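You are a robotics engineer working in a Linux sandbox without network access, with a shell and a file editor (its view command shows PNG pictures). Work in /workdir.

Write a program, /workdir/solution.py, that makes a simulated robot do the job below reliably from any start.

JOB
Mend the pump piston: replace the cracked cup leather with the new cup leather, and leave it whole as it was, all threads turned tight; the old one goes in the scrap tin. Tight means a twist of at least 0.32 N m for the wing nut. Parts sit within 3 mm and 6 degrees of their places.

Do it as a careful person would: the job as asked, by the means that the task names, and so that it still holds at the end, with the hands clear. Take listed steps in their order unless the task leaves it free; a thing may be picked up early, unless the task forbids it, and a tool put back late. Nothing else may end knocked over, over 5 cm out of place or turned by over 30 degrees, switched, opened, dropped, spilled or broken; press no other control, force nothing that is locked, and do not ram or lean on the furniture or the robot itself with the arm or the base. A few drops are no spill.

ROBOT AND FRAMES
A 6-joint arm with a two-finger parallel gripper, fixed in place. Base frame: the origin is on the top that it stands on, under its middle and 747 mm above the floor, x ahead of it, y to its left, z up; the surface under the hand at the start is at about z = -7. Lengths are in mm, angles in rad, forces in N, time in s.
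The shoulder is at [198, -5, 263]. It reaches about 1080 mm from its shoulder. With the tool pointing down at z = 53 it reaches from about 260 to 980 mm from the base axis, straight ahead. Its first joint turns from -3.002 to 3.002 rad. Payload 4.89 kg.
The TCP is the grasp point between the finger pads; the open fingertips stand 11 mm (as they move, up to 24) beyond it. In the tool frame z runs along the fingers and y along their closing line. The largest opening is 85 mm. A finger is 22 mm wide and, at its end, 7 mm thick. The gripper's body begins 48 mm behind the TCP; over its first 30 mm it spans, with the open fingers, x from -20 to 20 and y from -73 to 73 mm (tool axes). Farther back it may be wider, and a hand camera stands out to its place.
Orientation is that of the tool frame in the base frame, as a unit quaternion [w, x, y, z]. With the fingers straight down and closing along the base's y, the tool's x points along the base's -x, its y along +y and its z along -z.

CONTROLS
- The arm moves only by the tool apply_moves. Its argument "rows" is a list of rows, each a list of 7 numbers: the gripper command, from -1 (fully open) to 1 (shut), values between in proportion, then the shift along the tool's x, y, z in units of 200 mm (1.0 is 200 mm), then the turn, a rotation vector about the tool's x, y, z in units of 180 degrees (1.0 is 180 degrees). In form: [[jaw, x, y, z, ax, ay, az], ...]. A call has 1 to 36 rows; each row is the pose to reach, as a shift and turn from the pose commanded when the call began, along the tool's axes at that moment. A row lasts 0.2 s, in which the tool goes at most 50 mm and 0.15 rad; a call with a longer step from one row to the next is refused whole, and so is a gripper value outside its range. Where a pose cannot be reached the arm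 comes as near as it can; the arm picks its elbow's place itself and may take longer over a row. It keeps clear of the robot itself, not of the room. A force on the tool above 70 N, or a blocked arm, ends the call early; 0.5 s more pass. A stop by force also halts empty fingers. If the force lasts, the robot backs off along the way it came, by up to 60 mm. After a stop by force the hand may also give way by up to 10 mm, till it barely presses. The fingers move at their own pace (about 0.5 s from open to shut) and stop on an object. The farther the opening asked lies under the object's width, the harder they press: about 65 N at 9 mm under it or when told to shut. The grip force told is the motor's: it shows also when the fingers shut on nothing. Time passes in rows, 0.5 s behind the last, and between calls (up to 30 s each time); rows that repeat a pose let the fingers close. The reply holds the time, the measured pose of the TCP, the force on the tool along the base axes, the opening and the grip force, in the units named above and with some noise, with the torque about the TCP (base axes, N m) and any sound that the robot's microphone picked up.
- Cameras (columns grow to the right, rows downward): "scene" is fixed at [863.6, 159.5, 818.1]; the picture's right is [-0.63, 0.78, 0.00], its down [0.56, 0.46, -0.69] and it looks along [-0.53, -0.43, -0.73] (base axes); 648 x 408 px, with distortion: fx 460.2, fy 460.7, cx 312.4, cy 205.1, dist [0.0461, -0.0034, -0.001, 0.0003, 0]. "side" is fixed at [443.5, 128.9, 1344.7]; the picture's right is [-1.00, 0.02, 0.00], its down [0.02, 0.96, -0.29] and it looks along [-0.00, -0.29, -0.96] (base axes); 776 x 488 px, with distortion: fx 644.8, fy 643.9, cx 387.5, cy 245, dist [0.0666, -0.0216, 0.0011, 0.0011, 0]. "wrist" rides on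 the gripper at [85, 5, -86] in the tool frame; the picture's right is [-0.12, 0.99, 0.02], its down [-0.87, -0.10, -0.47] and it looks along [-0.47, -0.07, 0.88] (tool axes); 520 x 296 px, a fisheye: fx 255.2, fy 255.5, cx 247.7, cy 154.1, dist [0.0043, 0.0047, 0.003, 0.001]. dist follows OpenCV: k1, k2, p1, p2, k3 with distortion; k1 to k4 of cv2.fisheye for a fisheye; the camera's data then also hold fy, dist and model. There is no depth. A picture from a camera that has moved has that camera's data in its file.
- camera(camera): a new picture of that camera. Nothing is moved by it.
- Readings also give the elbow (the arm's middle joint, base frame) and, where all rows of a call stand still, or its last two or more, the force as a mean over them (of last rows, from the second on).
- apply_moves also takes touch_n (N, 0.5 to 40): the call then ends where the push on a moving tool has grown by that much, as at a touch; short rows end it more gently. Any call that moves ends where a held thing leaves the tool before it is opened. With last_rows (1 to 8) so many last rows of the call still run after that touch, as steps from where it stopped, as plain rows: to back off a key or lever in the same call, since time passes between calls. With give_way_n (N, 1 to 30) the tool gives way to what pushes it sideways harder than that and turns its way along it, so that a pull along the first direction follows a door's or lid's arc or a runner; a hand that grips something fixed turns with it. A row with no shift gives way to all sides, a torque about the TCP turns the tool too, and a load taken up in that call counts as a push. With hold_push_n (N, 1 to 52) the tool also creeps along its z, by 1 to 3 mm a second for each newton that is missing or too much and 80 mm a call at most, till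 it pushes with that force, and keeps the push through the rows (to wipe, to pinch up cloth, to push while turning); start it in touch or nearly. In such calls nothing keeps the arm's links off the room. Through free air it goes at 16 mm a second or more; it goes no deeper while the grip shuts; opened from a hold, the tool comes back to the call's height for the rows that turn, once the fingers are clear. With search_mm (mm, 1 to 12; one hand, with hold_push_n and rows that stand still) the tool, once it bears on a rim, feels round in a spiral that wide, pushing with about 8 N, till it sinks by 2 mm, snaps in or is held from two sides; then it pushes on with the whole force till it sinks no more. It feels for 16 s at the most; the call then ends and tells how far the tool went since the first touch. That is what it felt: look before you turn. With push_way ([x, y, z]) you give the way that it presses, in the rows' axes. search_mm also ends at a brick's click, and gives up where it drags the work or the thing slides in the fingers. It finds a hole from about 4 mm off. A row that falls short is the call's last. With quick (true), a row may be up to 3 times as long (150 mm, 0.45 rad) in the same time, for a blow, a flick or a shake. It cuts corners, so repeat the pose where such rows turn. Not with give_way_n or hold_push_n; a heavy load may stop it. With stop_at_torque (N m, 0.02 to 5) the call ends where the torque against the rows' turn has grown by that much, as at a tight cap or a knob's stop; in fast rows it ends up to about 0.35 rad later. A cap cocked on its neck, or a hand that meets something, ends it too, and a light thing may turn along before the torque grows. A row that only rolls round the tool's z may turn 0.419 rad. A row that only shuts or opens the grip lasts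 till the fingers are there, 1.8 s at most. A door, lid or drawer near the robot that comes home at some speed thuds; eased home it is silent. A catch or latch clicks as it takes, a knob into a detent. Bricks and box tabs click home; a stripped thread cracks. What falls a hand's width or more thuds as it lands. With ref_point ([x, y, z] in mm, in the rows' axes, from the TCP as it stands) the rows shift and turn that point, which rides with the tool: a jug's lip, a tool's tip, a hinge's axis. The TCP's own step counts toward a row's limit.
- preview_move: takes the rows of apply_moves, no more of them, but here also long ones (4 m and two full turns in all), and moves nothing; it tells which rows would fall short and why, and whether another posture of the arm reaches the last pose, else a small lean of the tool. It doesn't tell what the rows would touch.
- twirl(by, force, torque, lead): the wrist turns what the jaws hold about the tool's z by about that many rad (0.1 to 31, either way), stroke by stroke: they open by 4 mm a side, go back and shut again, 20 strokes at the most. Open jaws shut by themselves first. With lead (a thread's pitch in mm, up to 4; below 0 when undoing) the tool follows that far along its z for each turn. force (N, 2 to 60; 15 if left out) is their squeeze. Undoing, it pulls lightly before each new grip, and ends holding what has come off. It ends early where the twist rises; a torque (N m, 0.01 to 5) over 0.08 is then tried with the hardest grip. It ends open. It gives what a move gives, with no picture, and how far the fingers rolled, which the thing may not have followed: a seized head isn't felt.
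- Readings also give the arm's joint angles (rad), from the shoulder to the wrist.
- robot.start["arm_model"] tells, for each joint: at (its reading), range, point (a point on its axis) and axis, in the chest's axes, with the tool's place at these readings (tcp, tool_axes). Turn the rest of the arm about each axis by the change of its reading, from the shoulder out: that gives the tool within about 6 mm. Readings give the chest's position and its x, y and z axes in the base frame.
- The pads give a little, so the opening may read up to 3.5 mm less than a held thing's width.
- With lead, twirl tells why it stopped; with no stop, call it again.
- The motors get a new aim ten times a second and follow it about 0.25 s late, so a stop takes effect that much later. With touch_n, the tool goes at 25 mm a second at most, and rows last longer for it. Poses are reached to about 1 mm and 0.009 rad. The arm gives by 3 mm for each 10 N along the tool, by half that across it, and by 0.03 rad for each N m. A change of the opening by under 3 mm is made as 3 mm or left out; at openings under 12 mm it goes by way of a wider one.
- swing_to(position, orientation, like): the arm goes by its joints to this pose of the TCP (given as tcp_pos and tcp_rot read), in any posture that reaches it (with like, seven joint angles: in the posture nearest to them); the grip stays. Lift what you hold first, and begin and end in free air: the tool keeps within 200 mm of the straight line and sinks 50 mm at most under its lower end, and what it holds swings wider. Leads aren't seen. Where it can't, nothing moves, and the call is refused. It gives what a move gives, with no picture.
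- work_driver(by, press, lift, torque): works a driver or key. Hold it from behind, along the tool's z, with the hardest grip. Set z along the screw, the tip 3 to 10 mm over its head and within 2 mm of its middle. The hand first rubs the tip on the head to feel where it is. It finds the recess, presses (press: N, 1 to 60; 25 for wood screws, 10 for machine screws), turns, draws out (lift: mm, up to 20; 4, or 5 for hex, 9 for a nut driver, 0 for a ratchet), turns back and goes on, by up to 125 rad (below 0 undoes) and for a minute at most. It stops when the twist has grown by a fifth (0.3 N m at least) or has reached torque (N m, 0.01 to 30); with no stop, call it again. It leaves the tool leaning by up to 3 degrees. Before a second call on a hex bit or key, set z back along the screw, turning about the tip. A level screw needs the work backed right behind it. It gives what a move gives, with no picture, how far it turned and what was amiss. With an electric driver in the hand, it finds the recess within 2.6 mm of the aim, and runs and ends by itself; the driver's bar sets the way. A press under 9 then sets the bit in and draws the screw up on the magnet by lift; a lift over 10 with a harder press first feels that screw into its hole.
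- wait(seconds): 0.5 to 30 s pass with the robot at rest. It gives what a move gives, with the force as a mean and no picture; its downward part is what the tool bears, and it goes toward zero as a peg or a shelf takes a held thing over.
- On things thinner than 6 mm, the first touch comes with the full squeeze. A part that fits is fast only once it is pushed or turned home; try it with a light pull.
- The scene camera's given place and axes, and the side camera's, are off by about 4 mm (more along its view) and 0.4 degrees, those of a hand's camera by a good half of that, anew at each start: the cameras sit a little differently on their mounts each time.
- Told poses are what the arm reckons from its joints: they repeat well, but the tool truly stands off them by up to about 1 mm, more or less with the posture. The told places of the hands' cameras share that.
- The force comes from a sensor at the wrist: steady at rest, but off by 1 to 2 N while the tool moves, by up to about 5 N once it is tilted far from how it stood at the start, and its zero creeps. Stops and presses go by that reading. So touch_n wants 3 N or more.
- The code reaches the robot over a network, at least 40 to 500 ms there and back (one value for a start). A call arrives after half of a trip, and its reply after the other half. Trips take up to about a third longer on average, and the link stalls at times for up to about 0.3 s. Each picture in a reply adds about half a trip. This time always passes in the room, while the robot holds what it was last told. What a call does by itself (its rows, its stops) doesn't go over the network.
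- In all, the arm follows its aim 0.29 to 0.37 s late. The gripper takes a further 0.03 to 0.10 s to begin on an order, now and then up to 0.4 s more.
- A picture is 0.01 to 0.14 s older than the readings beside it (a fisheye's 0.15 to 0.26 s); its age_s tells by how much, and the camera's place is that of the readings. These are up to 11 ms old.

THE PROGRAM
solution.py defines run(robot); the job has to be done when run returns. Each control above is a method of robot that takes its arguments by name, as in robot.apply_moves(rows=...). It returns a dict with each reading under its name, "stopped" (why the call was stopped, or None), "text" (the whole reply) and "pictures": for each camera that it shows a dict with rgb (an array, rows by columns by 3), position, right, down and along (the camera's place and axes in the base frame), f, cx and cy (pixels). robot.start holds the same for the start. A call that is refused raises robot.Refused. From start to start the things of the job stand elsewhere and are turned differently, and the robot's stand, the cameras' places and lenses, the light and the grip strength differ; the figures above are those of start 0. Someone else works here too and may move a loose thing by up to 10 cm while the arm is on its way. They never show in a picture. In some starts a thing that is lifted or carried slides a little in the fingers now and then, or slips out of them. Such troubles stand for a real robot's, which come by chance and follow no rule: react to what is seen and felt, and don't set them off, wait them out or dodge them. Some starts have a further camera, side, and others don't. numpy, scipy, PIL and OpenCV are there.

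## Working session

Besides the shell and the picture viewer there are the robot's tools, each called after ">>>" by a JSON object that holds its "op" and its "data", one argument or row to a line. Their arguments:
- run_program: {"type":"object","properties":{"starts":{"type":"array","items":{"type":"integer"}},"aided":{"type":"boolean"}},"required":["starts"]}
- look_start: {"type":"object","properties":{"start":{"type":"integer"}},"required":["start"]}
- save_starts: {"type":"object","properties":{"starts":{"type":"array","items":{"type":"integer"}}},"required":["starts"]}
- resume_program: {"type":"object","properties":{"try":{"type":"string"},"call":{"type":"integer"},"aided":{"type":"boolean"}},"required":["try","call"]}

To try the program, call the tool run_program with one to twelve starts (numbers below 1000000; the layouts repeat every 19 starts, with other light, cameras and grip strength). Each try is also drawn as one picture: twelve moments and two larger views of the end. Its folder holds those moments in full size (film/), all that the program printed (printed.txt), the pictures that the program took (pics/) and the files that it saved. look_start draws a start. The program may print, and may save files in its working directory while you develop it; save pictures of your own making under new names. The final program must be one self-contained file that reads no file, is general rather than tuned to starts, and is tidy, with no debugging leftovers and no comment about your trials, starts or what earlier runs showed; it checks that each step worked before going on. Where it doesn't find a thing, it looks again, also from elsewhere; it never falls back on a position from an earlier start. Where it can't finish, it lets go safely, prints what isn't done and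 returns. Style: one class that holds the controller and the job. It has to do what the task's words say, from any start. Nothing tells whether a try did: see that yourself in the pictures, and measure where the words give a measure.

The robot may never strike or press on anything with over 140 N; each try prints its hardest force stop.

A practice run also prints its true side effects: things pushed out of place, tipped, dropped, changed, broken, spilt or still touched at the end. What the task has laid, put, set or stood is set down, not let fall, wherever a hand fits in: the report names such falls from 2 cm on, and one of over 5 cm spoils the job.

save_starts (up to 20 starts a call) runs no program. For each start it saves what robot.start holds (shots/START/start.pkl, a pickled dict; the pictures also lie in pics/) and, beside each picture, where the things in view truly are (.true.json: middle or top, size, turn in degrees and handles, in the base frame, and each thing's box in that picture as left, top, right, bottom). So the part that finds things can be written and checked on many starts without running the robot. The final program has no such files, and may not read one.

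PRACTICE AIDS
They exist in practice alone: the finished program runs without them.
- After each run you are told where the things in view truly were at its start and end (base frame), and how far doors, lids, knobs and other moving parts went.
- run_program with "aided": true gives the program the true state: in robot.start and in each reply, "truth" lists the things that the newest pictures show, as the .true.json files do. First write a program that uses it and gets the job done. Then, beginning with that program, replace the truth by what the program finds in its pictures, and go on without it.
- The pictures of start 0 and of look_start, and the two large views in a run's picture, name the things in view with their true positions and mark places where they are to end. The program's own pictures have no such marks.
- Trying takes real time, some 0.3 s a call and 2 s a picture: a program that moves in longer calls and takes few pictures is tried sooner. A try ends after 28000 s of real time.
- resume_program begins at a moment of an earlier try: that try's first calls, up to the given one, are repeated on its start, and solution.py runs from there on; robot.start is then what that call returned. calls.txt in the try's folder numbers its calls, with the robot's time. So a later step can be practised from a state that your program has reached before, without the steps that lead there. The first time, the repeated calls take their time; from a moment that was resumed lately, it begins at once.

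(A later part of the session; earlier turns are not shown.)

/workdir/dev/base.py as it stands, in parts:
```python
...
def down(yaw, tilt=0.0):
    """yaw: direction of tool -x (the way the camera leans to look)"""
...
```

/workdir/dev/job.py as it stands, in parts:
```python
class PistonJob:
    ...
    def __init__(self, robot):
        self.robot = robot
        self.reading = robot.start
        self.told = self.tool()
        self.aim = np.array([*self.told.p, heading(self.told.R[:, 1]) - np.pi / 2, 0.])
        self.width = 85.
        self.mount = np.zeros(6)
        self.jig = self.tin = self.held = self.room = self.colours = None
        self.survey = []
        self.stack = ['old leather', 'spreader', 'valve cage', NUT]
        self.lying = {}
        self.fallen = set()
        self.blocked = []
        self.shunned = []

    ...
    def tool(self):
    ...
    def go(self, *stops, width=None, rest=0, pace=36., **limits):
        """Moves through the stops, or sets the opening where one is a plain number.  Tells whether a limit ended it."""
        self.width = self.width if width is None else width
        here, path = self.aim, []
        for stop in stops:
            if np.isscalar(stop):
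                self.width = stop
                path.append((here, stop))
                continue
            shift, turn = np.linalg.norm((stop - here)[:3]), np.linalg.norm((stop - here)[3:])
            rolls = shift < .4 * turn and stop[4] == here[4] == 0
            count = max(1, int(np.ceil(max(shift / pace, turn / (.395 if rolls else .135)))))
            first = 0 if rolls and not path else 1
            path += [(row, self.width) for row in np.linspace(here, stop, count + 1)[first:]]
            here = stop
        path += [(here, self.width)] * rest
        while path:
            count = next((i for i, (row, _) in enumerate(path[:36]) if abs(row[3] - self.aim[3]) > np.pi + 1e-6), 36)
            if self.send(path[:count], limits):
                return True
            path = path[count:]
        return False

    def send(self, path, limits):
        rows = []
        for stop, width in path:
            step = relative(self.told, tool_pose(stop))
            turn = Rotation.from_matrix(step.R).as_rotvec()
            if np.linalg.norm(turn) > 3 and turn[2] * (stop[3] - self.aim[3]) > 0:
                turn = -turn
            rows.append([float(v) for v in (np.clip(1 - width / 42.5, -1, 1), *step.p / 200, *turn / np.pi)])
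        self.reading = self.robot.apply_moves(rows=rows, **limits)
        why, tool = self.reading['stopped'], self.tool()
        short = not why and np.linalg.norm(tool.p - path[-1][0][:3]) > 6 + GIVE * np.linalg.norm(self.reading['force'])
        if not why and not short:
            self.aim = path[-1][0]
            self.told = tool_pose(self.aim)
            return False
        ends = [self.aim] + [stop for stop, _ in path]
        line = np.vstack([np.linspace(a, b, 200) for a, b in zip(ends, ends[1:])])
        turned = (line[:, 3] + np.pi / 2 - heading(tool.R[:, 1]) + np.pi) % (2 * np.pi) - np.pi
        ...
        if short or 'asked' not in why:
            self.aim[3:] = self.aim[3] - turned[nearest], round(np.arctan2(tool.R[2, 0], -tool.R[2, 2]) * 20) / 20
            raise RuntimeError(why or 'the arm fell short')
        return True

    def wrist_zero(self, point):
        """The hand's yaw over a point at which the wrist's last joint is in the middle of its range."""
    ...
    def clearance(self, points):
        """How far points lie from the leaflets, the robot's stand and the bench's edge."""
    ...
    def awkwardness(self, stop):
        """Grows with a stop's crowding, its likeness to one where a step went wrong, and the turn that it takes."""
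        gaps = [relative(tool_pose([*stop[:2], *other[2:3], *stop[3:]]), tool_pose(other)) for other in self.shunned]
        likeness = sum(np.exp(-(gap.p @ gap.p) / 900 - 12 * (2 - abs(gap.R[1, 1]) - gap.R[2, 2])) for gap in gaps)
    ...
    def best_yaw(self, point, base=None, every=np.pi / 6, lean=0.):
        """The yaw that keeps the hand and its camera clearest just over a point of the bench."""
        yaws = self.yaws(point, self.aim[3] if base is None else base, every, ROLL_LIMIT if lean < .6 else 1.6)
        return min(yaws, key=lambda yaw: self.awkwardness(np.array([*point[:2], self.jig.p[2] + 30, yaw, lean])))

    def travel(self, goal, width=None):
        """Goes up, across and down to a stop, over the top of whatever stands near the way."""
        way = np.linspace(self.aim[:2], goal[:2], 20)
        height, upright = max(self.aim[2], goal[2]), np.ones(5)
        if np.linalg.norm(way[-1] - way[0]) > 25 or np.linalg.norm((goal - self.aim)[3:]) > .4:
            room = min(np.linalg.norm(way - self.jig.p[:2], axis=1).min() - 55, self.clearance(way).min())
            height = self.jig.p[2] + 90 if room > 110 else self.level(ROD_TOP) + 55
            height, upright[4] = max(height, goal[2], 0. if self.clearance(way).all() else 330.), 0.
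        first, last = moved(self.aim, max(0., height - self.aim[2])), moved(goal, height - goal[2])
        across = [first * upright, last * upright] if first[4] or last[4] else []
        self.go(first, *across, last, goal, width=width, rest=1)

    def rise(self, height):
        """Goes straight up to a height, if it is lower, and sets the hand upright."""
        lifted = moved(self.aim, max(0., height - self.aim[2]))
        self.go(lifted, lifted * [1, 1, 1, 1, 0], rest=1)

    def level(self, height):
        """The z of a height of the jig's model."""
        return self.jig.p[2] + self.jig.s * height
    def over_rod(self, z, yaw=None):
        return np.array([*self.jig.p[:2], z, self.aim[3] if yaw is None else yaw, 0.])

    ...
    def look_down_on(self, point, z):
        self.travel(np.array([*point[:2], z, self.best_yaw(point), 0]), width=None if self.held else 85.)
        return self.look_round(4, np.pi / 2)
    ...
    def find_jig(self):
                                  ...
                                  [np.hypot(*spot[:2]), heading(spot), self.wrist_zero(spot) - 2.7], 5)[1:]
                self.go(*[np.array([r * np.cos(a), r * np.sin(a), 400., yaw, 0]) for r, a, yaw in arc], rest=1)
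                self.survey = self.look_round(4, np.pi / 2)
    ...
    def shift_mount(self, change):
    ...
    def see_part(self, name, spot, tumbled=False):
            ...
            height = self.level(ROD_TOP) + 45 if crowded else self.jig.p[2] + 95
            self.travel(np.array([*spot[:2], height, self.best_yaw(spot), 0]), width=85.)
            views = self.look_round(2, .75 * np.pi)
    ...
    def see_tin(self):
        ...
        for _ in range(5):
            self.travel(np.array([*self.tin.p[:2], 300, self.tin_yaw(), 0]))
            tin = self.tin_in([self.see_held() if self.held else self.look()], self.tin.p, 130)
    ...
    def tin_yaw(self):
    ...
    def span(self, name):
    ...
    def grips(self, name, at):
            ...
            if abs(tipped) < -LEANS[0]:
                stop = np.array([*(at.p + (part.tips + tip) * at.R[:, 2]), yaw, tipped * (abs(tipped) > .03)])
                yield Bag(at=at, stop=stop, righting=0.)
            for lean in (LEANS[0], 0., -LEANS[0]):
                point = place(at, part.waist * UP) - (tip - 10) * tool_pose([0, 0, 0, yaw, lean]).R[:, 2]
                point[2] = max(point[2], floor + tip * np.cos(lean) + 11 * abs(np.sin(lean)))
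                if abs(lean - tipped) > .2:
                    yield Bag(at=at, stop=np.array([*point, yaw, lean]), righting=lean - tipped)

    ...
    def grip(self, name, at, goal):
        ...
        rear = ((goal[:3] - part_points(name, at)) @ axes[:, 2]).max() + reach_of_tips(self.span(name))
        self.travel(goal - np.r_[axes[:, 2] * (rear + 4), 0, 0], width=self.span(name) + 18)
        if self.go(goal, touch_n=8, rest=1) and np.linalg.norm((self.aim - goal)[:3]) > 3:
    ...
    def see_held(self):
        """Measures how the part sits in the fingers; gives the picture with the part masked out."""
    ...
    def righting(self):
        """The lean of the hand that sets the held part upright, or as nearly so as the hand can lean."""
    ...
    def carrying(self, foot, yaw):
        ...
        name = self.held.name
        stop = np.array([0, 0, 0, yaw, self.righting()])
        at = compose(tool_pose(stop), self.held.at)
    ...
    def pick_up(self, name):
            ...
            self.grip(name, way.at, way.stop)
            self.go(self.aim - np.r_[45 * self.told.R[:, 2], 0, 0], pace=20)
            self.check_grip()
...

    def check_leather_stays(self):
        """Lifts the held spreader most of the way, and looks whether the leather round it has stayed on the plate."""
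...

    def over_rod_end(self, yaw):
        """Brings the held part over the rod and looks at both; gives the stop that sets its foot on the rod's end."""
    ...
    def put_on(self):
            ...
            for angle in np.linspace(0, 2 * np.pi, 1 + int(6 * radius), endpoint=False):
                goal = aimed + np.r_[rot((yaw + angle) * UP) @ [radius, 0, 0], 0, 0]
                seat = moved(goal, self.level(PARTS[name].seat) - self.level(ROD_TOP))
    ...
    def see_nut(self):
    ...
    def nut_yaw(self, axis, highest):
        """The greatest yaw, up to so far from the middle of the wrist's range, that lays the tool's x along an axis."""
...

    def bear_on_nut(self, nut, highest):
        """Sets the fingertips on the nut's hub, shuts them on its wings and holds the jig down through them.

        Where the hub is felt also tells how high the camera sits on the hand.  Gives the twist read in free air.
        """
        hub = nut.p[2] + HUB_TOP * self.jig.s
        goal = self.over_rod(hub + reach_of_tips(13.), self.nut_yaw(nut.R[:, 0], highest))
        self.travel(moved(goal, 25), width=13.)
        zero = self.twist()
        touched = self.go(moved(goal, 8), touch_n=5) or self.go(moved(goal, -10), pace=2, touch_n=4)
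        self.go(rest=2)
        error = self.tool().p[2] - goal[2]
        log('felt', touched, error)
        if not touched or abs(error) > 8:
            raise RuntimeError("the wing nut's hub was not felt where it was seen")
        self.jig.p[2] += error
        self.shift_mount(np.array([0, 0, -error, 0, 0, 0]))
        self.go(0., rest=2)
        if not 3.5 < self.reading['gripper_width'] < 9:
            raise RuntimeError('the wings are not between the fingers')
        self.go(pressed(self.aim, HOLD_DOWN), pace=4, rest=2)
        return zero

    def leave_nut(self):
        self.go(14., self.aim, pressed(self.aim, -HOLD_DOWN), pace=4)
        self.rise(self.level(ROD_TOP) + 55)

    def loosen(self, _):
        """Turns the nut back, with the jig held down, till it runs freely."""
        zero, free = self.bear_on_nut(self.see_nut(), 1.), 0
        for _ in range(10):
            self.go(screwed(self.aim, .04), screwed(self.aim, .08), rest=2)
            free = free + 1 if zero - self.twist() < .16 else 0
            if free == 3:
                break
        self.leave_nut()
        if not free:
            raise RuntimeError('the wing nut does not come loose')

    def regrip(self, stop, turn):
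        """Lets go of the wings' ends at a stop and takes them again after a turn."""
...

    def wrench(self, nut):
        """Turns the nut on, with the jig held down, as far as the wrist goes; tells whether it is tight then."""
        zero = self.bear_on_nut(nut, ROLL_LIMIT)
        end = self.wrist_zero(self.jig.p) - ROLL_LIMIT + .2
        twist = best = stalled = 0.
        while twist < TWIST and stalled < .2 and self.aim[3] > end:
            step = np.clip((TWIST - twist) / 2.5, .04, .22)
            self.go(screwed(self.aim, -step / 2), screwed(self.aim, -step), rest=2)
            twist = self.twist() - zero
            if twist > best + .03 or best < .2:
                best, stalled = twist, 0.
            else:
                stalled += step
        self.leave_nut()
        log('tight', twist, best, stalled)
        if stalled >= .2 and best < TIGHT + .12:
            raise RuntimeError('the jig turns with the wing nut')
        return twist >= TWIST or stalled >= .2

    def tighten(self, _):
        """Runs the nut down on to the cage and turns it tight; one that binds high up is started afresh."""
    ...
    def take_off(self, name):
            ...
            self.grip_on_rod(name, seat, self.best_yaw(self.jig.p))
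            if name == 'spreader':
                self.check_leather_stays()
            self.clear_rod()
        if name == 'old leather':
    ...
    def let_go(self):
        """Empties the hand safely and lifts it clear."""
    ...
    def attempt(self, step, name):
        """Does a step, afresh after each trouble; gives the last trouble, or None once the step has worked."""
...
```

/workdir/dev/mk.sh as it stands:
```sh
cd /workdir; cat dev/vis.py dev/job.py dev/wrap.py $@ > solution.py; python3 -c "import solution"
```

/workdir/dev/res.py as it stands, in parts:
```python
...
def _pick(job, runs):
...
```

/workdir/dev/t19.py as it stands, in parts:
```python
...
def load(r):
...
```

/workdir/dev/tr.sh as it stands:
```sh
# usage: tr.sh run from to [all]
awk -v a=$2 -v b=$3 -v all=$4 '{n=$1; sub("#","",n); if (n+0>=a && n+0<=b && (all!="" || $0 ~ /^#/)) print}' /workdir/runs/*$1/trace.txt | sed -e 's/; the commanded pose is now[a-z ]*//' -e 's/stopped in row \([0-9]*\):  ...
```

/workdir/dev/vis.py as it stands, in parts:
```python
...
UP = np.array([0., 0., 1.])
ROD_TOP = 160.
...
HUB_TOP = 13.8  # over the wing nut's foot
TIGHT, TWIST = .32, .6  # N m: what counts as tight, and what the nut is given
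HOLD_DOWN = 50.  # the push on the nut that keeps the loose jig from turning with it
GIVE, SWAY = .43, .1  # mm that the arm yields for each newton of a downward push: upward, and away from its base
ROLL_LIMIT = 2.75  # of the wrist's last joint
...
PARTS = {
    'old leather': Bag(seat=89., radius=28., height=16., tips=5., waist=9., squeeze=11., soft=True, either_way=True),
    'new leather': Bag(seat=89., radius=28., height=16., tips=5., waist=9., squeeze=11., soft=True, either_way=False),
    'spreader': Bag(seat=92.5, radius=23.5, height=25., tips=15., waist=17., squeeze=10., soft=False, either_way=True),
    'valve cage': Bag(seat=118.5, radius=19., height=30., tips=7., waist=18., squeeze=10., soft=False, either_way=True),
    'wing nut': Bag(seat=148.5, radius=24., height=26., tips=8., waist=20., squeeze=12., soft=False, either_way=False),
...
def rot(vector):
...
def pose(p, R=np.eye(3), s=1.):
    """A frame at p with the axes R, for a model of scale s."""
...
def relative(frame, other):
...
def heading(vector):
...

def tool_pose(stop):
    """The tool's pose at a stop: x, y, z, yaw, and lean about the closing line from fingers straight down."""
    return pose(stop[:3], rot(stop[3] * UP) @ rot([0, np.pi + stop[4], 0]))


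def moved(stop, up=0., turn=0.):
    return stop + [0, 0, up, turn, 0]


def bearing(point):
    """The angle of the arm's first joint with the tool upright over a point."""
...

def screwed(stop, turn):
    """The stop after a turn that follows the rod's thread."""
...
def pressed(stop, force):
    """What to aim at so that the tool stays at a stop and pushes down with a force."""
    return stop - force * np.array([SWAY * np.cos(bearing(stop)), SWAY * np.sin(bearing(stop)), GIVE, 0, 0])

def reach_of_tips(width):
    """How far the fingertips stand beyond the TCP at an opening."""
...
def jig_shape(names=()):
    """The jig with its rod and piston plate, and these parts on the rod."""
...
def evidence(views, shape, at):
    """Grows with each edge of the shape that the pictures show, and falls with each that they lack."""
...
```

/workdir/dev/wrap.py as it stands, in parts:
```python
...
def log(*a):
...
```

```bash
cd /workdir && python3 - <<'E'
import json,glob,numpy as np
for s in range(19):
    d={}
    for st in (s,s+19,s+38):
      for f in glob.glob(f'shots/{st}/**/*.true.json',recursive=True):
        t=json.load(open(f))
        for th in (t['things'] if isinstance(t,dict) else t):
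            p=th.get('centre') or th.get('top') or th.get('middle')
            if p: d.setdefault(th['name'],p)
    def b(p):
        x,y=p[0]-60,p[1]; return '(%4d %4d r%3d b%.2f)'%(p[0],p[1],np.hypot(*p[:2]),np.arctan2(y,x)-np.arcsin(133.3/max(np.hypot(x,y),133.3)))
    print(s,*[n[:7]+b(d[n]) for n in ('piston jig','scrap tin','cup leather') if n in d])
E
python3 -c "
import pickle
s=pickle.load(open('/workdir/shots/8/start.pkl','rb'))
print(s['arm_model']); print(s['tcp_pos'], s['joint angles'])"; ls shots/8 shots/8/pics
```

```text
0 piston ( 516 -309 r601 b-0.84) scrap t( 289 -255 r385 b-1.24) cup lea( 686 -250 r730 b-0.58)
1 piston ( 414 -192 r456 b-0.83) scrap t( 643 -302 r710 b-0.68) cup lea( 329  123 r351 b-0.04)
2 piston ( 519 -301 r599 b-0.83) scrap t( 253 -238 r347 b-1.34) cup lea( 667 -183 r691 b-0.50)
3 piston ( 230 -489 r540 b-1.50) scrap t( 223 -736 r769 b-1.53) cup lea( 267 -243 r361 b-1.30)
4 piston ( 507 -274 r576 b-0.81) scrap t( 199 -295 r355 b-1.55) cup lea( 714 -259 r759 b-0.57)
5 piston ( 336 -464 r572 b-1.28) scrap t( 229 -668 r706 b-1.52) cup lea( 309 -248 r396 b-1.17)
6 piston ( 462 -394 r607 b-1.01) scrap t( 221 -290 r364 b-1.48) cup lea( 636 -287 r697 b-0.67)
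7 piston ( 460 -273 r534 b-0.88) scrap t( 208 -341 r399 b-1.53) cup lea( 713 -268 r761 b-0.58)
8 piston ( 155  515 r537 b1.13) scrap t(  11  335 r335 b1.31) cup lea(  49  715 r716 b1.40)
9 piston ( 500 -218 r545 b-0.73) scrap t( 289 -224 r365 b-1.20) cup lea( 691 -174 r712 b-0.47)
10 piston ( 167 -489 r516 b-1.62) scrap t( 237 -748 r784 b-1.51) cup lea( 310 -220 r380 b-1.13)
11 piston ( 412 -277 r496 b-0.97) scrap t( 618 -407 r739 b-0.82) cup lea( 367 -107 r382 b-0.76)
12 piston ( 253 -448 r514 b-1.44) scrap t( 262 -684 r732 b-1.47) cup lea( 319 -198 r375 b-1.07)
13 piston ( 501 -296 r581 b-0.84) scrap t( 317 -227 r389 b-1.12) cup lea( 679 -173 r700 b-0.48)
14 piston ( 431 -372 r569 b-1.04) scrap t( 169 -334 r374 b-1.64) cup lea( 609 -338 r696 b-0.76)
15 piston ( 447 -413 r608 b-1.06) scrap t( 187 -276 r333 b-1.59) cup lea( 673 -249 r717 b-0.59)
16 piston ( 486 -176 r516 b-0.69) scrap t( 255 -306 r398 b-1.38) cup lea( 780 -326 r845 b-0.59)
17 piston ( 533 -278 r601 b-0.78) scrap t( 320 -301 r439 b-1.20) cup lea( 725 -230 r760 b-0.52)
18 piston ( 196  512 r548 b1.06) scrap t( 261  270 r375 b0.52) cup lea( 216  665 r699 b1.14)
{'at': [1.73922, 0.207, 0.0, 1.62926, 1.83661, 1.57062, 1.73922], 'range': [[-2.96706, 2.96706], [-1.65806, 1.95477], [0.0, 0.0], [0.03491, 2.86234], [-1.15192, 4.76475], [-2.96706, 2.96706], [-3.05433, 3.05433]], 'point': [[60.0, 0.0, 0.0], [-76.0, -23.1, 0.0], [-76.0, -23.1, 0.0], [38.5, 84.9, 416.0], [-24.9, 457.8, 313.1], [-150.1, 436.6, 313.1], [-166.9, 535.2, 213.2]], 'axis': [[0.0, 0.0, 1.0], [-0.9859, -0.1676, 0.0], [0.0, 0.0, 0.0], [-0.9859, -0.1676, 0.0], [0.9859, 0.1676, 0.0], [0.1676, -0.9859, -0.0003], [-0.0002, 0.0003, -1.0]], 'slides': [False, False, False, False, False, False, False], 'tcp': [-166.9, 535.2, 71.1], 'tool_axes': [[-1.0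, 0.0001, 0.0002], [0.0001, 1.0, 0.0003], [-0.0002, 0.0003, -1.0]]}
[-166.7, 535.3, 334.0] [1.738, 0.208, 0.0, 1.63, 1.836, 1.571, 1.74]
shots/8:
pics
start.pkl

shots/8/pics:
000_scene.json
000_scene.png
000_scene.true.json
000_side.json
000_side.png
000_side.true.json
000_wrist.json
000_wrist.png
000_wrist.true.json
```

View /workdir/runs/033_start103/film.png

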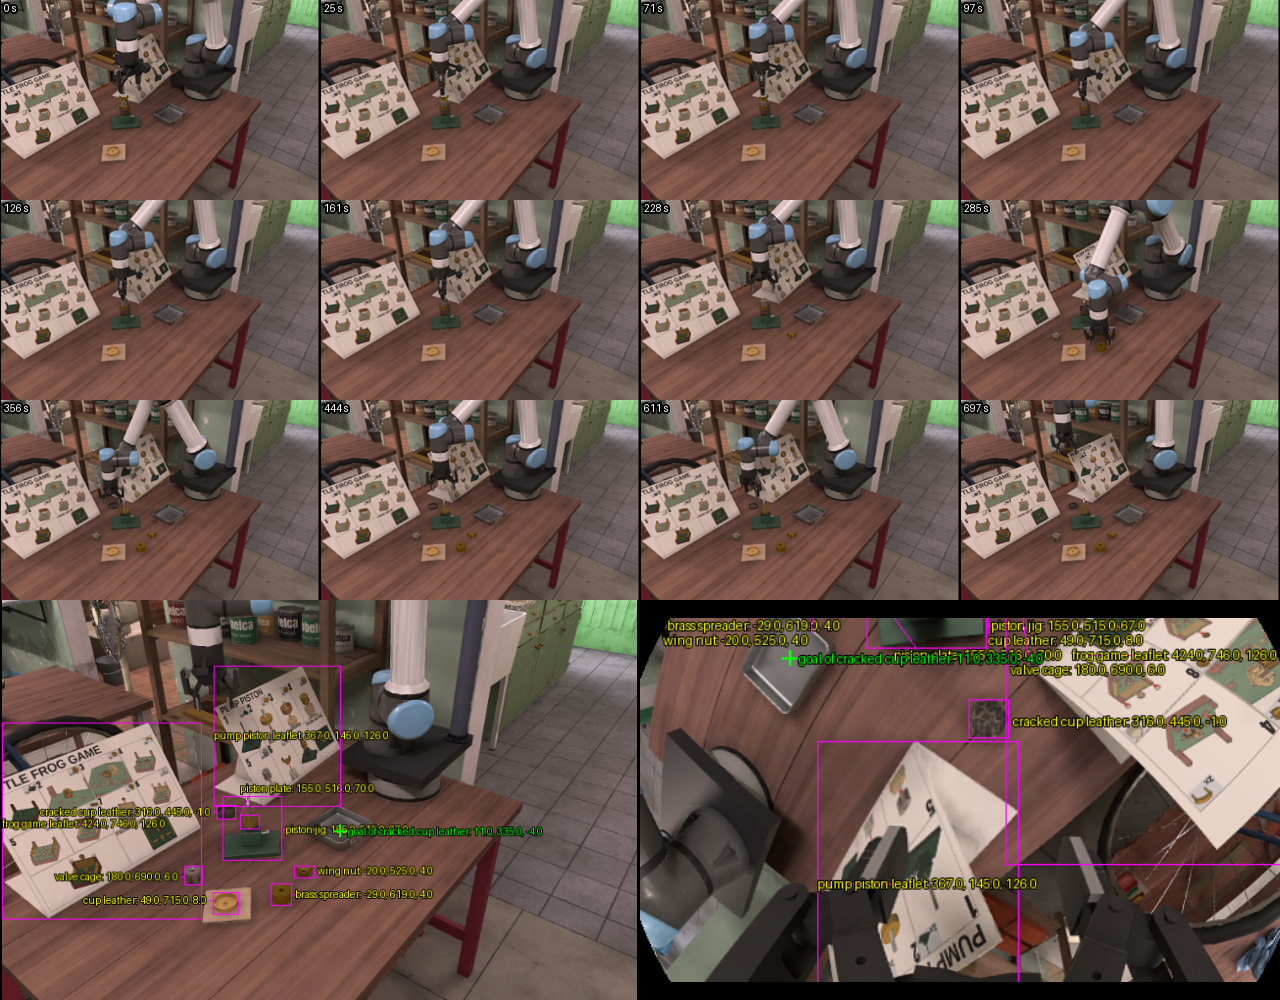

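```bash
cd /workdir && cat > dev/x8.py <<'E'
def _dev(job):
    r0 = job.robot._r
    job.rise(400.)
    sign = np.sign(job.aim[1])
    def pv(stops):
        rows = []
        for stop in stops:
            step = relative(job.told, tool_pose(stop)); turn = Rotation.from_matrix(step.R).as_rotvec()
            rows.append([float(v) for v in (-1, *step.p / 200, *turn / np.pi)])
        return r0.preview_move(rows=rows)
    first = True
    for a in np.arange(0.2, 1.9, .2) * sign:
        line = []
        for z in (25, 100, 200, 250, 300, 400):
            rs = np.arange(560, 249, -10)
            o = pv([np.array([r * np.cos(a), r * np.sin(a), z, job.aim[3], 0]) for r in rs])
            import re
            m = re.search(r'rows? (\d+)', o['text'])
            if first: print({k: v for k, v in o.items() if k != 'pictures'}.keys(), o['text'][:400]); first = False
            line.append('%d' % rs[int(m.group(1)) - 1] if m else '---')
        print('%.1f' % a, *line)
E
sh dev/mk.sh dev/x8.py
```

```text
(no output)
```

>>> {"op": "run_program", "data": {
  "starts": [103,99],
  "aided": true
}}

```text
start 103: the program ran to its end; ended at 22 s after 55 calls; force stops 0; side effects: none; picture: runs/039_start103/film.png
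truly, at the start (base frame, mm): piston jig middle [155.0, 515.0, 67.0], turned -137.0 degrees; piston plate middle [155.0, 515.0, 70.0], turned -137.0 degrees; cup leather middle [49.0, 715.0, 8.0], turned -131.0 degrees; brass spreader middle [155.0, 515.0, 91.0], turned -137.0 degrees; valve cage middle [155.0, 515.0, 118.0], turned -137.0 degrees; wing nut middle [155.0, 515.0, 144.0], turned -137.0 degrees; cracked cup leather middle [155.0, 515.0, 83.0], turned -137.0 degrees; scrap tin top [11.0, 335.0, -4.0], turned -96.0 degrees; spares board middle [49.0, 710.0, -4.0], turned -138.0 degrees
truly, at the end (base frame, mm): piston jig middle [155.0, 515.0, 67.0], turned -137.0 degrees; piston plate middle [155.0, 515.0, 70.0], turned -137.0 degrees; cup leather middle [49.0, 715.0, 8.0], turned -131.0 degrees; brass spreader middle [155.0, 515.0, 91.0], turned -137.0 degrees; valve cage middle [155.0, 515.0, 118.0], turned -137.0 degrees; wing nut middle [155.0, 515.0, 144.0], turned -137.0 degrees; cracked cup leather middle [155.0, 515.0, 83.0], turned -137.0 degrees; scrap tin top [11.0, 335.0, -4.0], turned -96.0 degrees; spares board middle [49.0, 710.0, -4.0], turned -138.0 degrees
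dict_keys(['stopped', 'text', 'would fall short', 'truth']) would fall short: row 24, 25, 26, 27, 28, 29, 30, 31, 32 (row 24: the arm would meet the robot's body; short by 13.0 mm and 0.0 rad; another posture of the arm reaches the last pose)
0.2 330 320 260 --- --- ---
0.4 330 310 270 --- --- ---
0.6 320 300 260 --- --- ---
0.8 310 300 250 --- --- ---
1.0 300 280 340 370 390 410
1.2 290 270 340 370 390 410
1.4 280 260 320 350 370 390
1.6 270 250 330 360 390 410
1.8 260 --- 340 370 400 420

start 99: the program ran to its end; ended at 26 s after 55 calls; force stops 0; side effects: none; picture: runs/039_start99/film.png
truly, at the start (base frame, mm): piston jig middle [507.0, -274.0, 66.0], turned -154.0 degrees; piston plate middle [507.0, -274.0, 69.0], turned -154.0 degrees; cup leather middle [714.0, -259.0, 9.0], turned -80.0 degrees; brass spreader middle [507.0, -274.0, 90.0], turned -154.0 degrees; valve cage middle [507.0, -274.0, 116.0], turned -154.0 degrees; wing nut middle [507.0, -274.0, 142.0], turned -154.0 degrees; cracked cup leather middle [507.0, -274.0, 81.0], turned -154.0 degrees; scrap tin top [199.0, -295.0, -4.0], turned 171.0 degrees; spares board middle [697.0, -214.0, -3.0], turned 162.0 degrees
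truly, at the end (base frame, mm): piston jig middle [507.0, -274.0, 66.0], turned -154.0 degrees; piston plate middle [507.0, -274.0, 69.0], turned -154.0 degrees; cup leather middle [714.0, -259.0, 9.0], turned -80.0 degrees; brass spreader middle [507.0, -274.0, 90.0], turned -154.0 degrees; valve cage middle [507.0, -274.0, 116.0], turned -154.0 degrees; wing nut middle [507.0, -274.0, 142.0], turned -154.0 degrees; cracked cup leather middle [507.0, -274.0, 81.0], turned -154.0 degrees; scrap tin top [199.0, -295.0, -4.0], turned 171.0 degrees
dict_keys(['stopped', 'text', 'would fall short', 'truth']) would fall short: row 24, 25, 26, 27, 28, 29, 30, 31, 32 (row 24: the arm would meet the robot's body; short by 13.0 mm and 0.0 rad; no clear posture reaches the last pose from here; it does with the tool turned by [-0.192, 0.192, 0.0] rad about the base axes)
-0.2 330 320 250 250 --- ---
-0.4 330 310 260 250 --- ---
-0.6 320 300 250 250 --- ---
-0.8 310 300 --- --- --- ---
-1.0 300 290 --- --- --- ---
-1.2 300 290 --- --- --- ---
-1.4 390 400 410 410 410 420
-1.6 520 560 560 470 470 470
-1.8 560 560 560 560 560 560
```

```bash
cd /workdir && W=170 sh dev/tr.sh 033_start106 343 368 all | grep -v "see jig\|look_round\|travel"; W=170 sh dev/tr.sh 033_start104 295 300 all;  W=170 sh dev/tr.sh 033_start101 0 999 all | grep -B8 "tight" | tail -9
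```

```text
   343 t670 wrench r5 p[410.4 -276.8 169.6] y-42.5 j-0.23 F[1.14 2.11 55.0] T[0.22 0.24 0.02] w5.5 g54  
   344 t672 wrench r5 p[410.3 -276.9 169.5] y-54.6 j-0.02 F[1.03 1.88 55.0] T[0.21 0.19 0.14] w5.5 g54  
   345 t673 wrench r5 p[410.3 -276.9 169.7] y-56.6 j0.01 F[0.70 -0.80 2.70] T[0.28 0.25 0.05] w5.5 g54 stopped in row 3: the force on the tool passed its 
#345 TROUBLE stopped in row 3: the force on the tool passed its limit at 73 N (the readings are from after the stop)| wing nut [410 -277] z132 y123 t0
   346 t674 let_go r2 p[410.3 -277.0 169.7] y-56.6 j0.01 F[-0.10 0.30 0.00] T[-0.61 -0.37 0.03] w5.5 g54  
   347 t675 let_go r1 p[410.9 -276.7 169.7] y-56.5 j0.02 F[0.44 1.26 2.96] T[0.08 -0.09 0.03] w12.3 g1  
   348 t677 rise r4 p[410.5 -276.3 214.5] y-56.5 j0.02 F[0.03 0.22 -0.68] T[0.01 -0.04 0.01] w12.0 g0  
#356 gap 0.04
   358 t694 bear_on_nut r1 p[410.2 -276.8 176.2] y-56.3 j0.01 F[-0.30 0.10 0.30] T[-0.02 -0.07 0.02] w12.7 g0  
   359 t696 bear_on_nut r9 p[410.4 -277.3 169.7] y-56.3 j0.01 F[0.10 -0.10 0.60] T[-0.01 -0.04 0.02] w12.7 g0 touch6 
   360 t697 bear_on_nut r2 p[410.4 -277.3 169.7] y-56.3 j0.01 F[0.09 -0.09 0.30] T[-0.01 -0.02 0.02] w12.7 g0  
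#360 felt True 0.15 | piston jig [410 -277] z-8 y-45 t0 | wing nut [410 -277] z132 y123 t0
   361 t698 bear_on_nut r3 p[410.4 -277.1 169.8] y-56.5 j0.01 F[0.38 0.59 1.42] T[-0.34 -0.31 -0.01] w5.5 g54  
   362 t700 bear_on_nut r8 p[410.2 -276.8 169.5] y-56.5 j0.01 F[2.41 -2.24 52.0] T[0.37 0.19 -0.04] w5.5 g54  
   363 t702 wrench r5 p[410.2 -276.8 169.4] y-68.7 j0.23 F[1.86 -2.21 51.9] T[0.36 0.14 0.30] w5.5 g54  
   364 t704 wrench r5 p[410.0 -276.9 169.4] y-75.6 j0.34 F[1.54 0.40 53.0] T[0.42 0.25 0.41] w5.5 g54  
   365 t706 wrench r5 p[410.0 -276.8 169.4] y-80.2 j0.43 F[0.81 0.42 53.0] T[0.38 -0.02 0.43] w5.5 g55  
   366 t707 wrench r5 p[409.9 -276.8 169.4] y-84.3 j0.50 F[1.66 0.45 53.1] T[-0.02 0.21 0.65] w5.5 g55  
   367 t711 leave_nut r8 p[409.9 -276.8 169.7] y-85.4 j0.52 F[-0.30 0.00 0.90] T[0.02 -0.01 0.02] w14.1 g0  
   368 t712 rise r3 p[410.6 -277.1 197.8] y-85.4 j0.52 F[-0.13 -0.04 -0.51] T[0.01 -0.03 0.00] w14.1 g0  
#368 tight 0.63 0.63 0.00 | piston jig [410 -276] z-8 y-45 t0 | wing nut [410 -276] z132 y96 t0
   295 t580 wrench r5 p[498.7 -217.8 168.6] y-154.3 j1.96 F[-0.83 2.10 53.5] T[0.13 0.51 0.03] w5.5 g75  
   296 t581 wrench r5 p[498.6 -217.8 168.5] y-166.7 j2.17 F[-0.61 2.23 53.3] T[0.09 0.49 0.03] w5.5 g74  
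   297 t583 wrench r5 p[498.6 -217.8 168.5] y-179.7 j2.40 F[-1.12 1.70 53.5] T[0.18 0.41 0.01] w5.5 g75  
   298 t585 wrench r5 p[498.6 -217.7 168.4] y-191.9 j2.62 F[-1.99 1.96 53.8] T[0.18 0.22 0.00] w5.5 g75  
   299 t588 leave_nut r8 p[497.9 -217.4 168.6] y-192.4 j2.62 F[-1.00 1.00 5.20] T[0.00 0.04 0.00] w14.0 g0 stopped in row 8: the force on the tool passed its 
#299 TROUBLE stopped in row 8: the force on the tool passed its limit at 120 N (the readings are from after the stop)| wing nut [499 -218] z131 y174 t0
   300 t589 let_go r2 p[498.5 -218.1 169.5] y-192.5 j2.62 F[-0.04 -0.30 -0.25] T[0.01 -0.01 0.00] w14.0 g0  
   321 t681 wrench r5 p[453.4 -392.6 174.5] y-64.7 j0.10 F[0.37 -0.72 47.8] T[0.29 0.03 0.49] w5.9 g85  
   322 t683 wrench r5 p[453.5 -392.8 174.4] y-67.3 j0.15 F[0.39 -0.26 47.6] T[0.05 0.09 0.51] w5.9 g86  
   323 t685 wrench r5 p[453.2 -393.0 174.4] y-69.2 j0.18 F[-1.24 1.01 47.8] T[-0.17 0.14 0.45] w5.9 g86  
   324 t687 wrench r5 p[453.4 -393.4 174.4] y-72.5 j0.24 F[-1.15 0.97 47.8] T[-0.11 0.10 0.50] w5.9 g86  
   325 t689 wrench r5 p[453.0 -393.4 174.4] y-75.0 j0.28 F[0.05 -0.13 47.4] T[-0.09 0.06 0.50] w5.9 g85  
   326 t690 wrench r5 p[453.4 -393.4 174.4] y-77.2 j0.32 F[-0.62 1.33 48.0] T[-0.06 0.03 0.40] w5.9 g86  
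   327 t694 leave_nut r8 p[453.4 -393.7 174.8] y-78.0 j0.33 F[-0.20 -0.60 2.00] T[-0.03 -0.04 -0.01] w14.0 g0  
   328 t696 rise r3 p[453.6 -393.6 202.7] y-78.1 j0.33 F[-0.26 0.24 0.46] T[-0.03 0.00 -0.05] w14.0 g0  
#328 tight 0.41 0.50 0.22 | piston jig [461 -394] z-5 y-159 t0 | wing nut [401 -229] z-5 y93 t0
```

```bash
cd /workdir && cp dev/job.py dev/job_v3.py && cp dev/vis.py dev/vis_v3.py && python3 - <<'E'
import re
def sub(s, a, b, n=1):
    assert s.count(a) == n, (a, s.count(a))
    return s.replace(a, b)
v = open('dev/vis.py').read()
v = sub(v, '''def tool_pose(stop):
    """The tool's pose at a stop: x, y, z, yaw, and lean about the closing line from fingers straight down."""
    return pose(stop[:3], rot(stop[3] * UP) @ rot([0, np.pi + stop[4], 0]))


def moved(stop, up=0., turn=0.):
    return stop + [0, 0, up, turn, 0]
''', '''def stop_at(x, y, z, yaw=0., lean=0., cant=0.):
    """A stop on the tool's way.  From fingers straight down, it leans about the closing line and cants across it."""
    return np.array([x, y, z, yaw, lean, cant], float)


def tool_pose(stop):
    return pose(stop[:3], rot(stop[3] * UP) @ rot([0, np.pi + stop[4], 0]) @ rot([stop[5], 0, 0]))


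def moved(stop, up=0., turn=0.):
    return stop + stop_at(0, 0, up, turn)


def upright(stop):
    return stop_at(*stop[:4])
''')
v = sub(v, '''def screwed(stop, turn):''', '''def headroom(point):
    """How high the tool can go over a point: close by on the left, the upper arm would lean back into the stand."""
    return max(100., 1.67 * (np.hypot(*point[:2]) - 240)) if bearing(point) > .45 else np.inf


def screwed(stop, turn):''')
v = sub(v, "np.array([SWAY * np.cos(bearing(stop)), SWAY * np.sin(bearing(stop)), GIVE, 0, 0])", "stop_at(SWAY * np.cos(bearing(stop)), SWAY * np.sin(bearing(stop)), GIVE)")
open('dev/vis.py', 'w').write(v)

j = open('dev/job.py').read()
j = sub(j, "np.array([*self.told.p, heading(self.told.R[:, 1]) - np.pi / 2, 0.])", "stop_at(*self.told.p, heading(self.told.R[:, 1]) - np.pi / 2)")
j = sub(j, '''            shift, turn = np.linalg.norm((stop - here)[:3]), np.linalg.norm((stop - here)[3:])
            rolls = shift < .4 * turn and stop[4] == here[4] == 0
''', '''            stop = moved(stop, min(0., headroom(stop) - stop[2]))
            shift, turn = np.linalg.norm((stop - here)[:3]), np.linalg.norm((stop - here)[3:])
            rolls = shift < .4 * turn and not np.any([stop[4:], here[4:]])
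''')
j = sub(j, '''            self.aim[3:] = self.aim[3] - turned[nearest], round(np.arctan2(tool.R[2, 0], -tool.R[2, 2]) * 20) / 20
''', '''            self.aim[3] -= turned[nearest]
            self.aim[4:] = np.round([20 * np.arctan2(tool.R[2, 0], -tool.R[2, 2]), -20 * tool.R[2, 1]]) / 20
''')
j = sub(j, "tool_pose([*stop[:2], *other[2:3], *stop[3:]])", "tool_pose(moved(stop, other[2] - stop[2]))")
j = sub(j, "np.array([*point[:2], self.jig.p[2] + 30, yaw, lean])", "stop_at(*point[:2], self.jig.p[2] + 30, yaw, lean)")
a, b = j.index("    def travel("), j.index("    def level(")
j = j[:a] + '''    def travel(self, goal, width=None):
        """Goes up, across and down to a stop, over the top of whatever stands near the way."""
        way = np.linspace(self.aim[:2], goal[:2], 20)
        far = np.linalg.norm(way[-1] - way[0]) > 25 or np.linalg.norm((goal - self.aim)[3:]) > .4
        height = max(self.aim[2], goal[2])
        if far:
            room = min(np.linalg.norm(way - self.jig.p[:2], axis=1).min() - 55, self.clearance(way).min())
            height = self.jig.p[2] + 90 if room > 110 else self.level(ROD_TOP) + 55
            height = max(height, goal[2], 0. if self.clearance(way).all() else 330.)
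        first, last = moved(self.aim, max(0., height - self.aim[2])), moved(goal, height - goal[2])
        across = np.linspace(upright(first), upright(last), 2 if min(map(headroom, way)) > first[2] else 8)
        self.go(first, *(across if far else []), last, goal, width=width, rest=1)

    def rise(self, height):
        """Goes straight up to a height, if it is lower, and sets the hand upright."""
        lifted = moved(self.aim, max(0., height - self.aim[2]))
        self.go(lifted, upright(lifted), rest=1)

''' + j[b:]
j = sub(j, "np.array([*self.jig.p[:2], z, self.aim[3] if yaw is None else yaw, 0.])", "stop_at(*self.jig.p[:2], z, self.aim[3] if yaw is None else yaw)")
j = sub(j, "np.array([*point[:2], z, self.best_yaw(point), 0])", "stop_at(*point[:2], z, self.best_yaw(point))")
j = sub(j, "np.array([r * np.cos(a), r * np.sin(a), 400., yaw, 0])", "stop_at(r * np.cos(a), r * np.sin(a), 400., yaw)")
j = sub(j, "np.array([*spot[:2], height, self.best_yaw(spot), 0])", "stop_at(*spot[:2], height, self.best_yaw(spot))")
j = sub(j, "np.array([*self.tin.p[:2], 300, self.tin_yaw(), 0])", "stop_at(*self.tin.p[:2], 300., self.tin_yaw())")
j = sub(j, "np.array([*(at.p + (part.tips + tip) * at.R[:, 2]), yaw, tipped * (abs(tipped) > .03)])", "stop_at(*(at.p + (part.tips + tip) * at.R[:, 2]), yaw, tipped * (abs(tipped) > .03))")
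j = sub(j, "tool_pose([0, 0, 0, yaw, lean])", "tool_pose(stop_at(0, 0, 0, yaw, lean))")
j = sub(j, "np.array([*point, yaw, lean])", "stop_at(*point, yaw, lean)")
j = sub(j, "goal - np.r_[axes[:, 2] * (rear + 4), 0, 0]", "goal - (rear + 4) * stop_at(*axes[:, 2])")
j = sub(j, "np.array([0, 0, 0, yaw, self.righting()])", "stop_at(0, 0, 0, yaw, self.righting())")
j = sub(j, "self.aim - np.r_[45 * self.told.R[:, 2], 0, 0]", "self.aim - 45 * stop_at(*self.told.R[:, 2])")
j = sub(j, "aimed + np.r_[rot((yaw + angle) * UP) @ [radius, 0, 0], 0, 0]", "aimed + radius * stop_at(np.cos(yaw + angle), np.sin(yaw + angle), 0)")

a, b = j.index("    def check_leather_stays("), j.index("    def over_rod_end(")
j = j[:a] + '''    def leather_clings(self):
        """Lifts the held spreader most of the way, and looks whether the leather round it has left the plate."""
        self.go(moved(self.aim, 55 * self.jig.s), touch_n=11)
        views = [self.see_held()]
        stayed, left = (evidence(views, jig_shape(names)[2:], self.jig) for names in (['old leather'], []))
        log('stays', stayed, left)
        return left > stayed

    def shear_leather(self):
        """Squeezes with the hand canted, one finger on the spreader and one on the leather's wall, to part the two."""
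        rim = self.level(PARTS['old leather'].seat + PARTS['old leather'].height)
        low = self.over_rod(rim + reach_of_tips(50.)) + stop_at(*4 * self.told.R[:, 1], cant=.2)
        high = self.over_rod(low[2] + 25)
        self.go(72., high, moved(low, 12), low, pace=8, rest=1)
        self.go(self.span('spreader') - 5, low, low, 72., high, pace=8)

''' + j[b:]
j = sub(j, '''            if name == 'spreader':
                self.check_leather_stays()
''', '''            if name == 'spreader' and self.leather_clings():
                self.let_go()
                self.shear_leather()
                raise RuntimeError('the old leather clings to the spreader')
''')

a, b = j.index("    def bear_on_nut("), j.index("    def regrip(")
j = j[:a] + '''    def bear_on_nut(self, nut, highest):
        """Sets the fingertips on the nut's hub and shuts them on its wings; gives the stop and the twist's zero.

        Where the hub is felt also tells how high the camera sits on the hand.
        """
        hub = nut.p[2] + HUB_TOP * self.jig.s
        goal = self.over_rod(hub + reach_of_tips(13.), self.nut_yaw(nut.R[:, 0], highest))
        self.travel(moved(goal, 25), width=13.)
        zero = self.twist()
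        touched = self.go(moved(goal, 10), touch_n=5) or self.go(moved(goal, -14), pace=2, touch_n=4)
        self.go(rest=2)
        error = self.tool().p[2] - goal[2]
        log('felt', touched, error)
        if not touched or abs(error) > 11:
            raise RuntimeError("the wing nut's hub was not felt where it was seen")
        self.jig.p[2] += error
        self.shift_mount(np.array([0, 0, -error, 0, 0, 0]))
        self.go(0., rest=2)
        if not 3.5 < self.reading['gripper_width'] < 9:
            raise RuntimeError('the wings are not between the fingers')
        return Bag(stop=self.aim, zero=zero)

    def turn_nut(self, hold, turn, push):
        """Turns the nut a little while a push on its hub holds the jig down; gives the twist against the turn."""
        stops = [screwed(hold.stop, turn * share) for share in (0, .5, 1)]
        self.go(*[pressed(stop, push) for stop in stops], pace=4, rest=2)
        hold.stop = stops[-1]
        return np.sign(turn) * (hold.zero - self.twist())

    def leave_nut(self, hold):
        self.go(hold.stop, hold.stop, hold.stop, 14., pace=4)
        self.rise(self.level(ROD_TOP) + 55)

    def loosen(self, _):
        """Turns the nut back, with the jig held down, till it runs freely."""
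        hold, free = self.bear_on_nut(self.see_nut(), 1.), 0
        for _ in range(10):
            free = free + 1 if self.turn_nut(hold, .08, HOLD_DOWN) < .16 else 0
            if free == 3:
                break
        self.leave_nut(hold)
        if not free:
            raise RuntimeError('the wing nut does not come loose')

''' + j[b:]
a, b = j.index("    def wrench("), j.index("    def tighten(")
j = j[:a] + '''    def wrench(self, nut):
        """Turns the nut on, with the jig held down, as far as the wrist goes; tells whether it is tight then."""
        hold = self.bear_on_nut(nut, ROLL_LIMIT)
        end = self.wrist_zero(self.jig.p) - ROLL_LIMIT + .2
        twist = best = stalled = 0.
        while twist < TWIST and stalled < .2 and self.aim[3] > end:
            step = np.clip((TWIST - twist) / 3.5, .04, .16)
            twist = self.turn_nut(hold, -step, min(22 + 120 * max(best, 0.), HOLD_DOWN))
            if twist > best + .03 or best < .2:
                best, stalled = twist, 0.
            else:
                stalled += step
        self.leave_nut(hold)
        log('tight', twist, best, stalled)
        if stalled >= .2 and best < TIGHT + .12:
            raise RuntimeError('the jig turns with the wing nut')
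        return max(twist, best) >= TWIST - .08 or stalled >= .2

''' + j[b:]
open('dev/job.py', 'w').write(j)
E
grep -n "np.array(\[\*\|np.r_\[" dev/job.py
cat > dev/x7.py <<'E'
def _dev(job):
    _pick(job, ['033_start99/state_102', '033_start102/state_104'])
    job.held = None; job.shunned = []
    print(job.attempt(job.take_off, 'spreader'), len(job.shunned))
E
sh dev/mk.sh dev/res.py dev/x7.py
```

```text
195:                guess = green_plates([self.survey], np.array([*spot[:2], 6.]), 350, 4., 1)[0]
218:        jig = max((refit(self.stack[:-1], self.jig, np.r_[shift, 0, 0, 0]) for shift in grid(3.5, 3.5)),
249:        top = top_view(views, np.array([*centre[:2], self.jig.p[2] + 22]), radius + 100, 4.)
320:                 for at in rest_poses(name, np.array([*centre[:2], self.jig.p[2] + z]), self.jig.s, tumbled)]
333:                spot = np.array([*top.cells[index][:2], self.jig.p[2]])
411:        return np.array([*top.cells[peaks(top, -cost, 1, 1)[0]][:2], self.jig.p[2]])
818:        if not self.set_down(np.array([*self.tin.p[:2], self.jig.p[2] + 6]), self.tin_yaw(), extra=8.):
```

>>> {"op": "resume_program", "data": {
  "try": "runs/033_start99",
  "call": 106,
  "aided": true
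}}

```text
start 99: the program ran to its end; ended at 414 s after 68 calls; force stops 0; side effects: none; picture: runs/040_start99/film.png
truly, at the start (base frame, mm): piston jig middle [507.0, -274.0, 66.0], turned -154.0 degrees; piston plate middle [507.0, -274.0, 69.0], turned -154.0 degrees; cup leather middle [714.0, -259.0, 9.0], turned -80.0 degrees; brass spreader middle [507.0, -274.0, 90.0], turned -154.0 degrees; valve cage middle [507.0, -274.0, 116.0], turned -154.0 degrees; wing nut middle [507.0, -274.0, 142.0], turned -154.0 degrees; cracked cup leather middle [507.0, -274.0, 81.0], turned -154.0 degrees; scrap tin top [199.0, -295.0, -4.0], turned 171.0 degrees; spares board middle [697.0, -214.0, -3.0], turned 162.0 degrees
truly, at the end (base frame, mm): piston jig middle [508.0, -275.0, 66.0], turned -150.0 degrees; piston plate middle [508.0, -274.0, 69.0], turned -149.0 degrees; cup leather middle [714.0, -259.0, 9.0], turned -80.0 degrees; brass spreader middle [352.0, -194.0, 4.0], turned -151.0 degrees; valve cage middle [552.0, -104.0, 6.0], turned -120.0 degrees; wing nut middle [447.0, -110.0, 4.0], turned 106.0 degrees; cracked cup leather middle [508.0, -275.0, 81.0], turned -148.0 degrees; scrap tin top [199.0, -295.0, -4.0], turned 171.0 degrees; scrap tin middle [199.0, -295.0, 7.0], turned 171.0 degrees; spares board middle [697.0, -214.0, -3.0], turned 162.0 degrees; pump piston leaflet middle [179.0, -555.0, 119.0], turned 179.0 degrees
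None 2
```

>>> {"op": "resume_program", "data": {
  "try": "runs/033_start102",
  "call": 96,
  "aided": true
}}

```text
start 102: the program ran to its end; ended at 275 s after 42 calls; force stops 0; side effects: none; picture: runs/041_start102/film.png
truly, at the start (base frame, mm): piston jig middle [460.0, -273.0, 69.0], turned -172.0 degrees; piston plate middle [460.0, -273.0, 72.0], turned -172.0 degrees; cup leather middle [713.0, -268.0, 8.0], turned 96.0 degrees; brass spreader middle [460.0, -273.0, 93.0], turned -172.0 degrees; valve cage middle [460.0, -273.0, 119.0], turned -172.0 degrees; wing nut middle [460.0, -273.0, 145.0], turned -172.0 degrees; cracked cup leather middle [460.0, -273.0, 85.0], turned -172.0 degrees; scrap tin top [208.0, -341.0, 0.0], turned 180.0 degrees; scrap tin middle [208.0, -341.0, 11.0], turned 180.0 degrees; spares board middle [672.0, -358.0, 0.0], turned -159.0 degrees
truly, at the end (base frame, mm): piston jig middle [459.0, -272.0, 69.0], turned -172.0 degrees; piston plate middle [459.0, -272.0, 72.0], turned -171.0 degrees; cup leather middle [713.0, -268.0, 8.0], turned 96.0 degrees; brass spreader middle [520.0, -108.0, 8.0], turned -172.0 degrees; valve cage middle [401.0, -108.0, 9.0], turned -172.0 degrees; wing nut middle [611.0, -183.0, 8.0], turned -106.0 degrees; cracked cup leather middle [458.0, -272.0, 85.0], turned -171.0 degrees; scrap tin top [208.0, -341.0, 0.0], turned 180.0 degrees; spares board middle [672.0, -358.0, 0.0], turned -159.0 degrees; scrap tin middle [208.0, -341.0, 11.0], turned 180.0 degrees
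None 1
```

```bash
cd /workdir && grep -h "shear\|stays" runs/040_start99/trace.txt runs/041_start102/trace.txt | cut -c1-170; python3 - <<'E'
import pickle,sys
sys.path.insert(0,'.')
import solution
for r in ('040_start99','041_start102'):
    for p in pickle.load(open(f'runs/{r}/log.pkl','rb')):
        if 'leather_clings' in p['by']:
            t=p['truth']; print(r,p['n'],[(t[n]['centre'],t[n]['yaw']) for n in ('brass spreader','cracked cup leather','piston plate','piston jig')])
E
```

```text
#11 stays -10.7 -4.64
   16 t294 shear_leather r16 p[511.5 -275.1 110.3] y-104.8 j1.08 F[-0.50 0.10 0.30] T[0.00 -0.07 0.00] w72.2 g0  
   17 t301 shear_leather r8 p[508.3 -273.3 135.8] y-104.7 j1.02 F[-0.20 0.10 -0.20] T[-0.02 -0.04 -0.01] w72.5 g0  
#36 stays 28.6 53.9
   41 t351 shear_leather r16 p[507.9 -269.5 110.1] y6.1 j-0.86 F[-0.10 -0.10 0.50] T[0.01 -0.01 0.01] w72.2 g0  
   42 t359 shear_leather r8 p[507.8 -273.4 135.6] y6.2 j-0.92 F[-0.40 -0.20 -0.20] T[0.02 -0.07 -0.01] w72.9 g0  
#62 stays 57.8 25.7
#11 stays 25.5 57.1
   16 t228 shear_leather r16 p[463.0 -273.5 113.5] y-108.6 j1.08 F[0.40 -1.40 0.20] T[0.18 0.05 -0.04] w72.7 g0  
   17 t236 shear_leather r8 p[459.0 -272.6 138.2] y-108.7 j1.02 F[-0.10 -0.70 -0.10] T[0.08 -0.01 -0.01] w72.7 g0  
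#36 stays 23.8 10.3
040_start99 11 [([508.0, -273.0, 141.0], -150.0), ([508.0, -273.0, 132.0], -150.0), ([508.0, -273.0, 120.0], -150.0), ([508.0, -274.0, 66.0], -150.0)]
040_start99 36 [([507.0, -274.0, 140.0], -150.0), ([506.0, -273.0, 132.0], -150.0), ([507.0, -274.0, 69.0], -150.0), ([507.0, -274.0, 66.0], -150.0)]
040_start99 62 [([508.0, -274.0, 140.0], -151.0), ([508.0, -275.0, 81.0], -148.0), ([508.0, -274.0, 69.0], -149.0), ([508.0, -275.0, 66.0], -150.0)]
041_start102 11 [([459.0, -272.0, 143.0], -172.0), ([459.0, -272.0, 135.0], -172.0), ([460.0, -272.0, 72.0], -172.0), ([460.0, -272.0, 69.0], -172.0)]
041_start102 36 [([460.0, -272.0, 144.0], -172.0), ([458.0, -272.0, 85.0], -171.0), ([459.0, -272.0, 72.0], -171.0), ([459.0, -272.0, 69.0], -172.0)]
```

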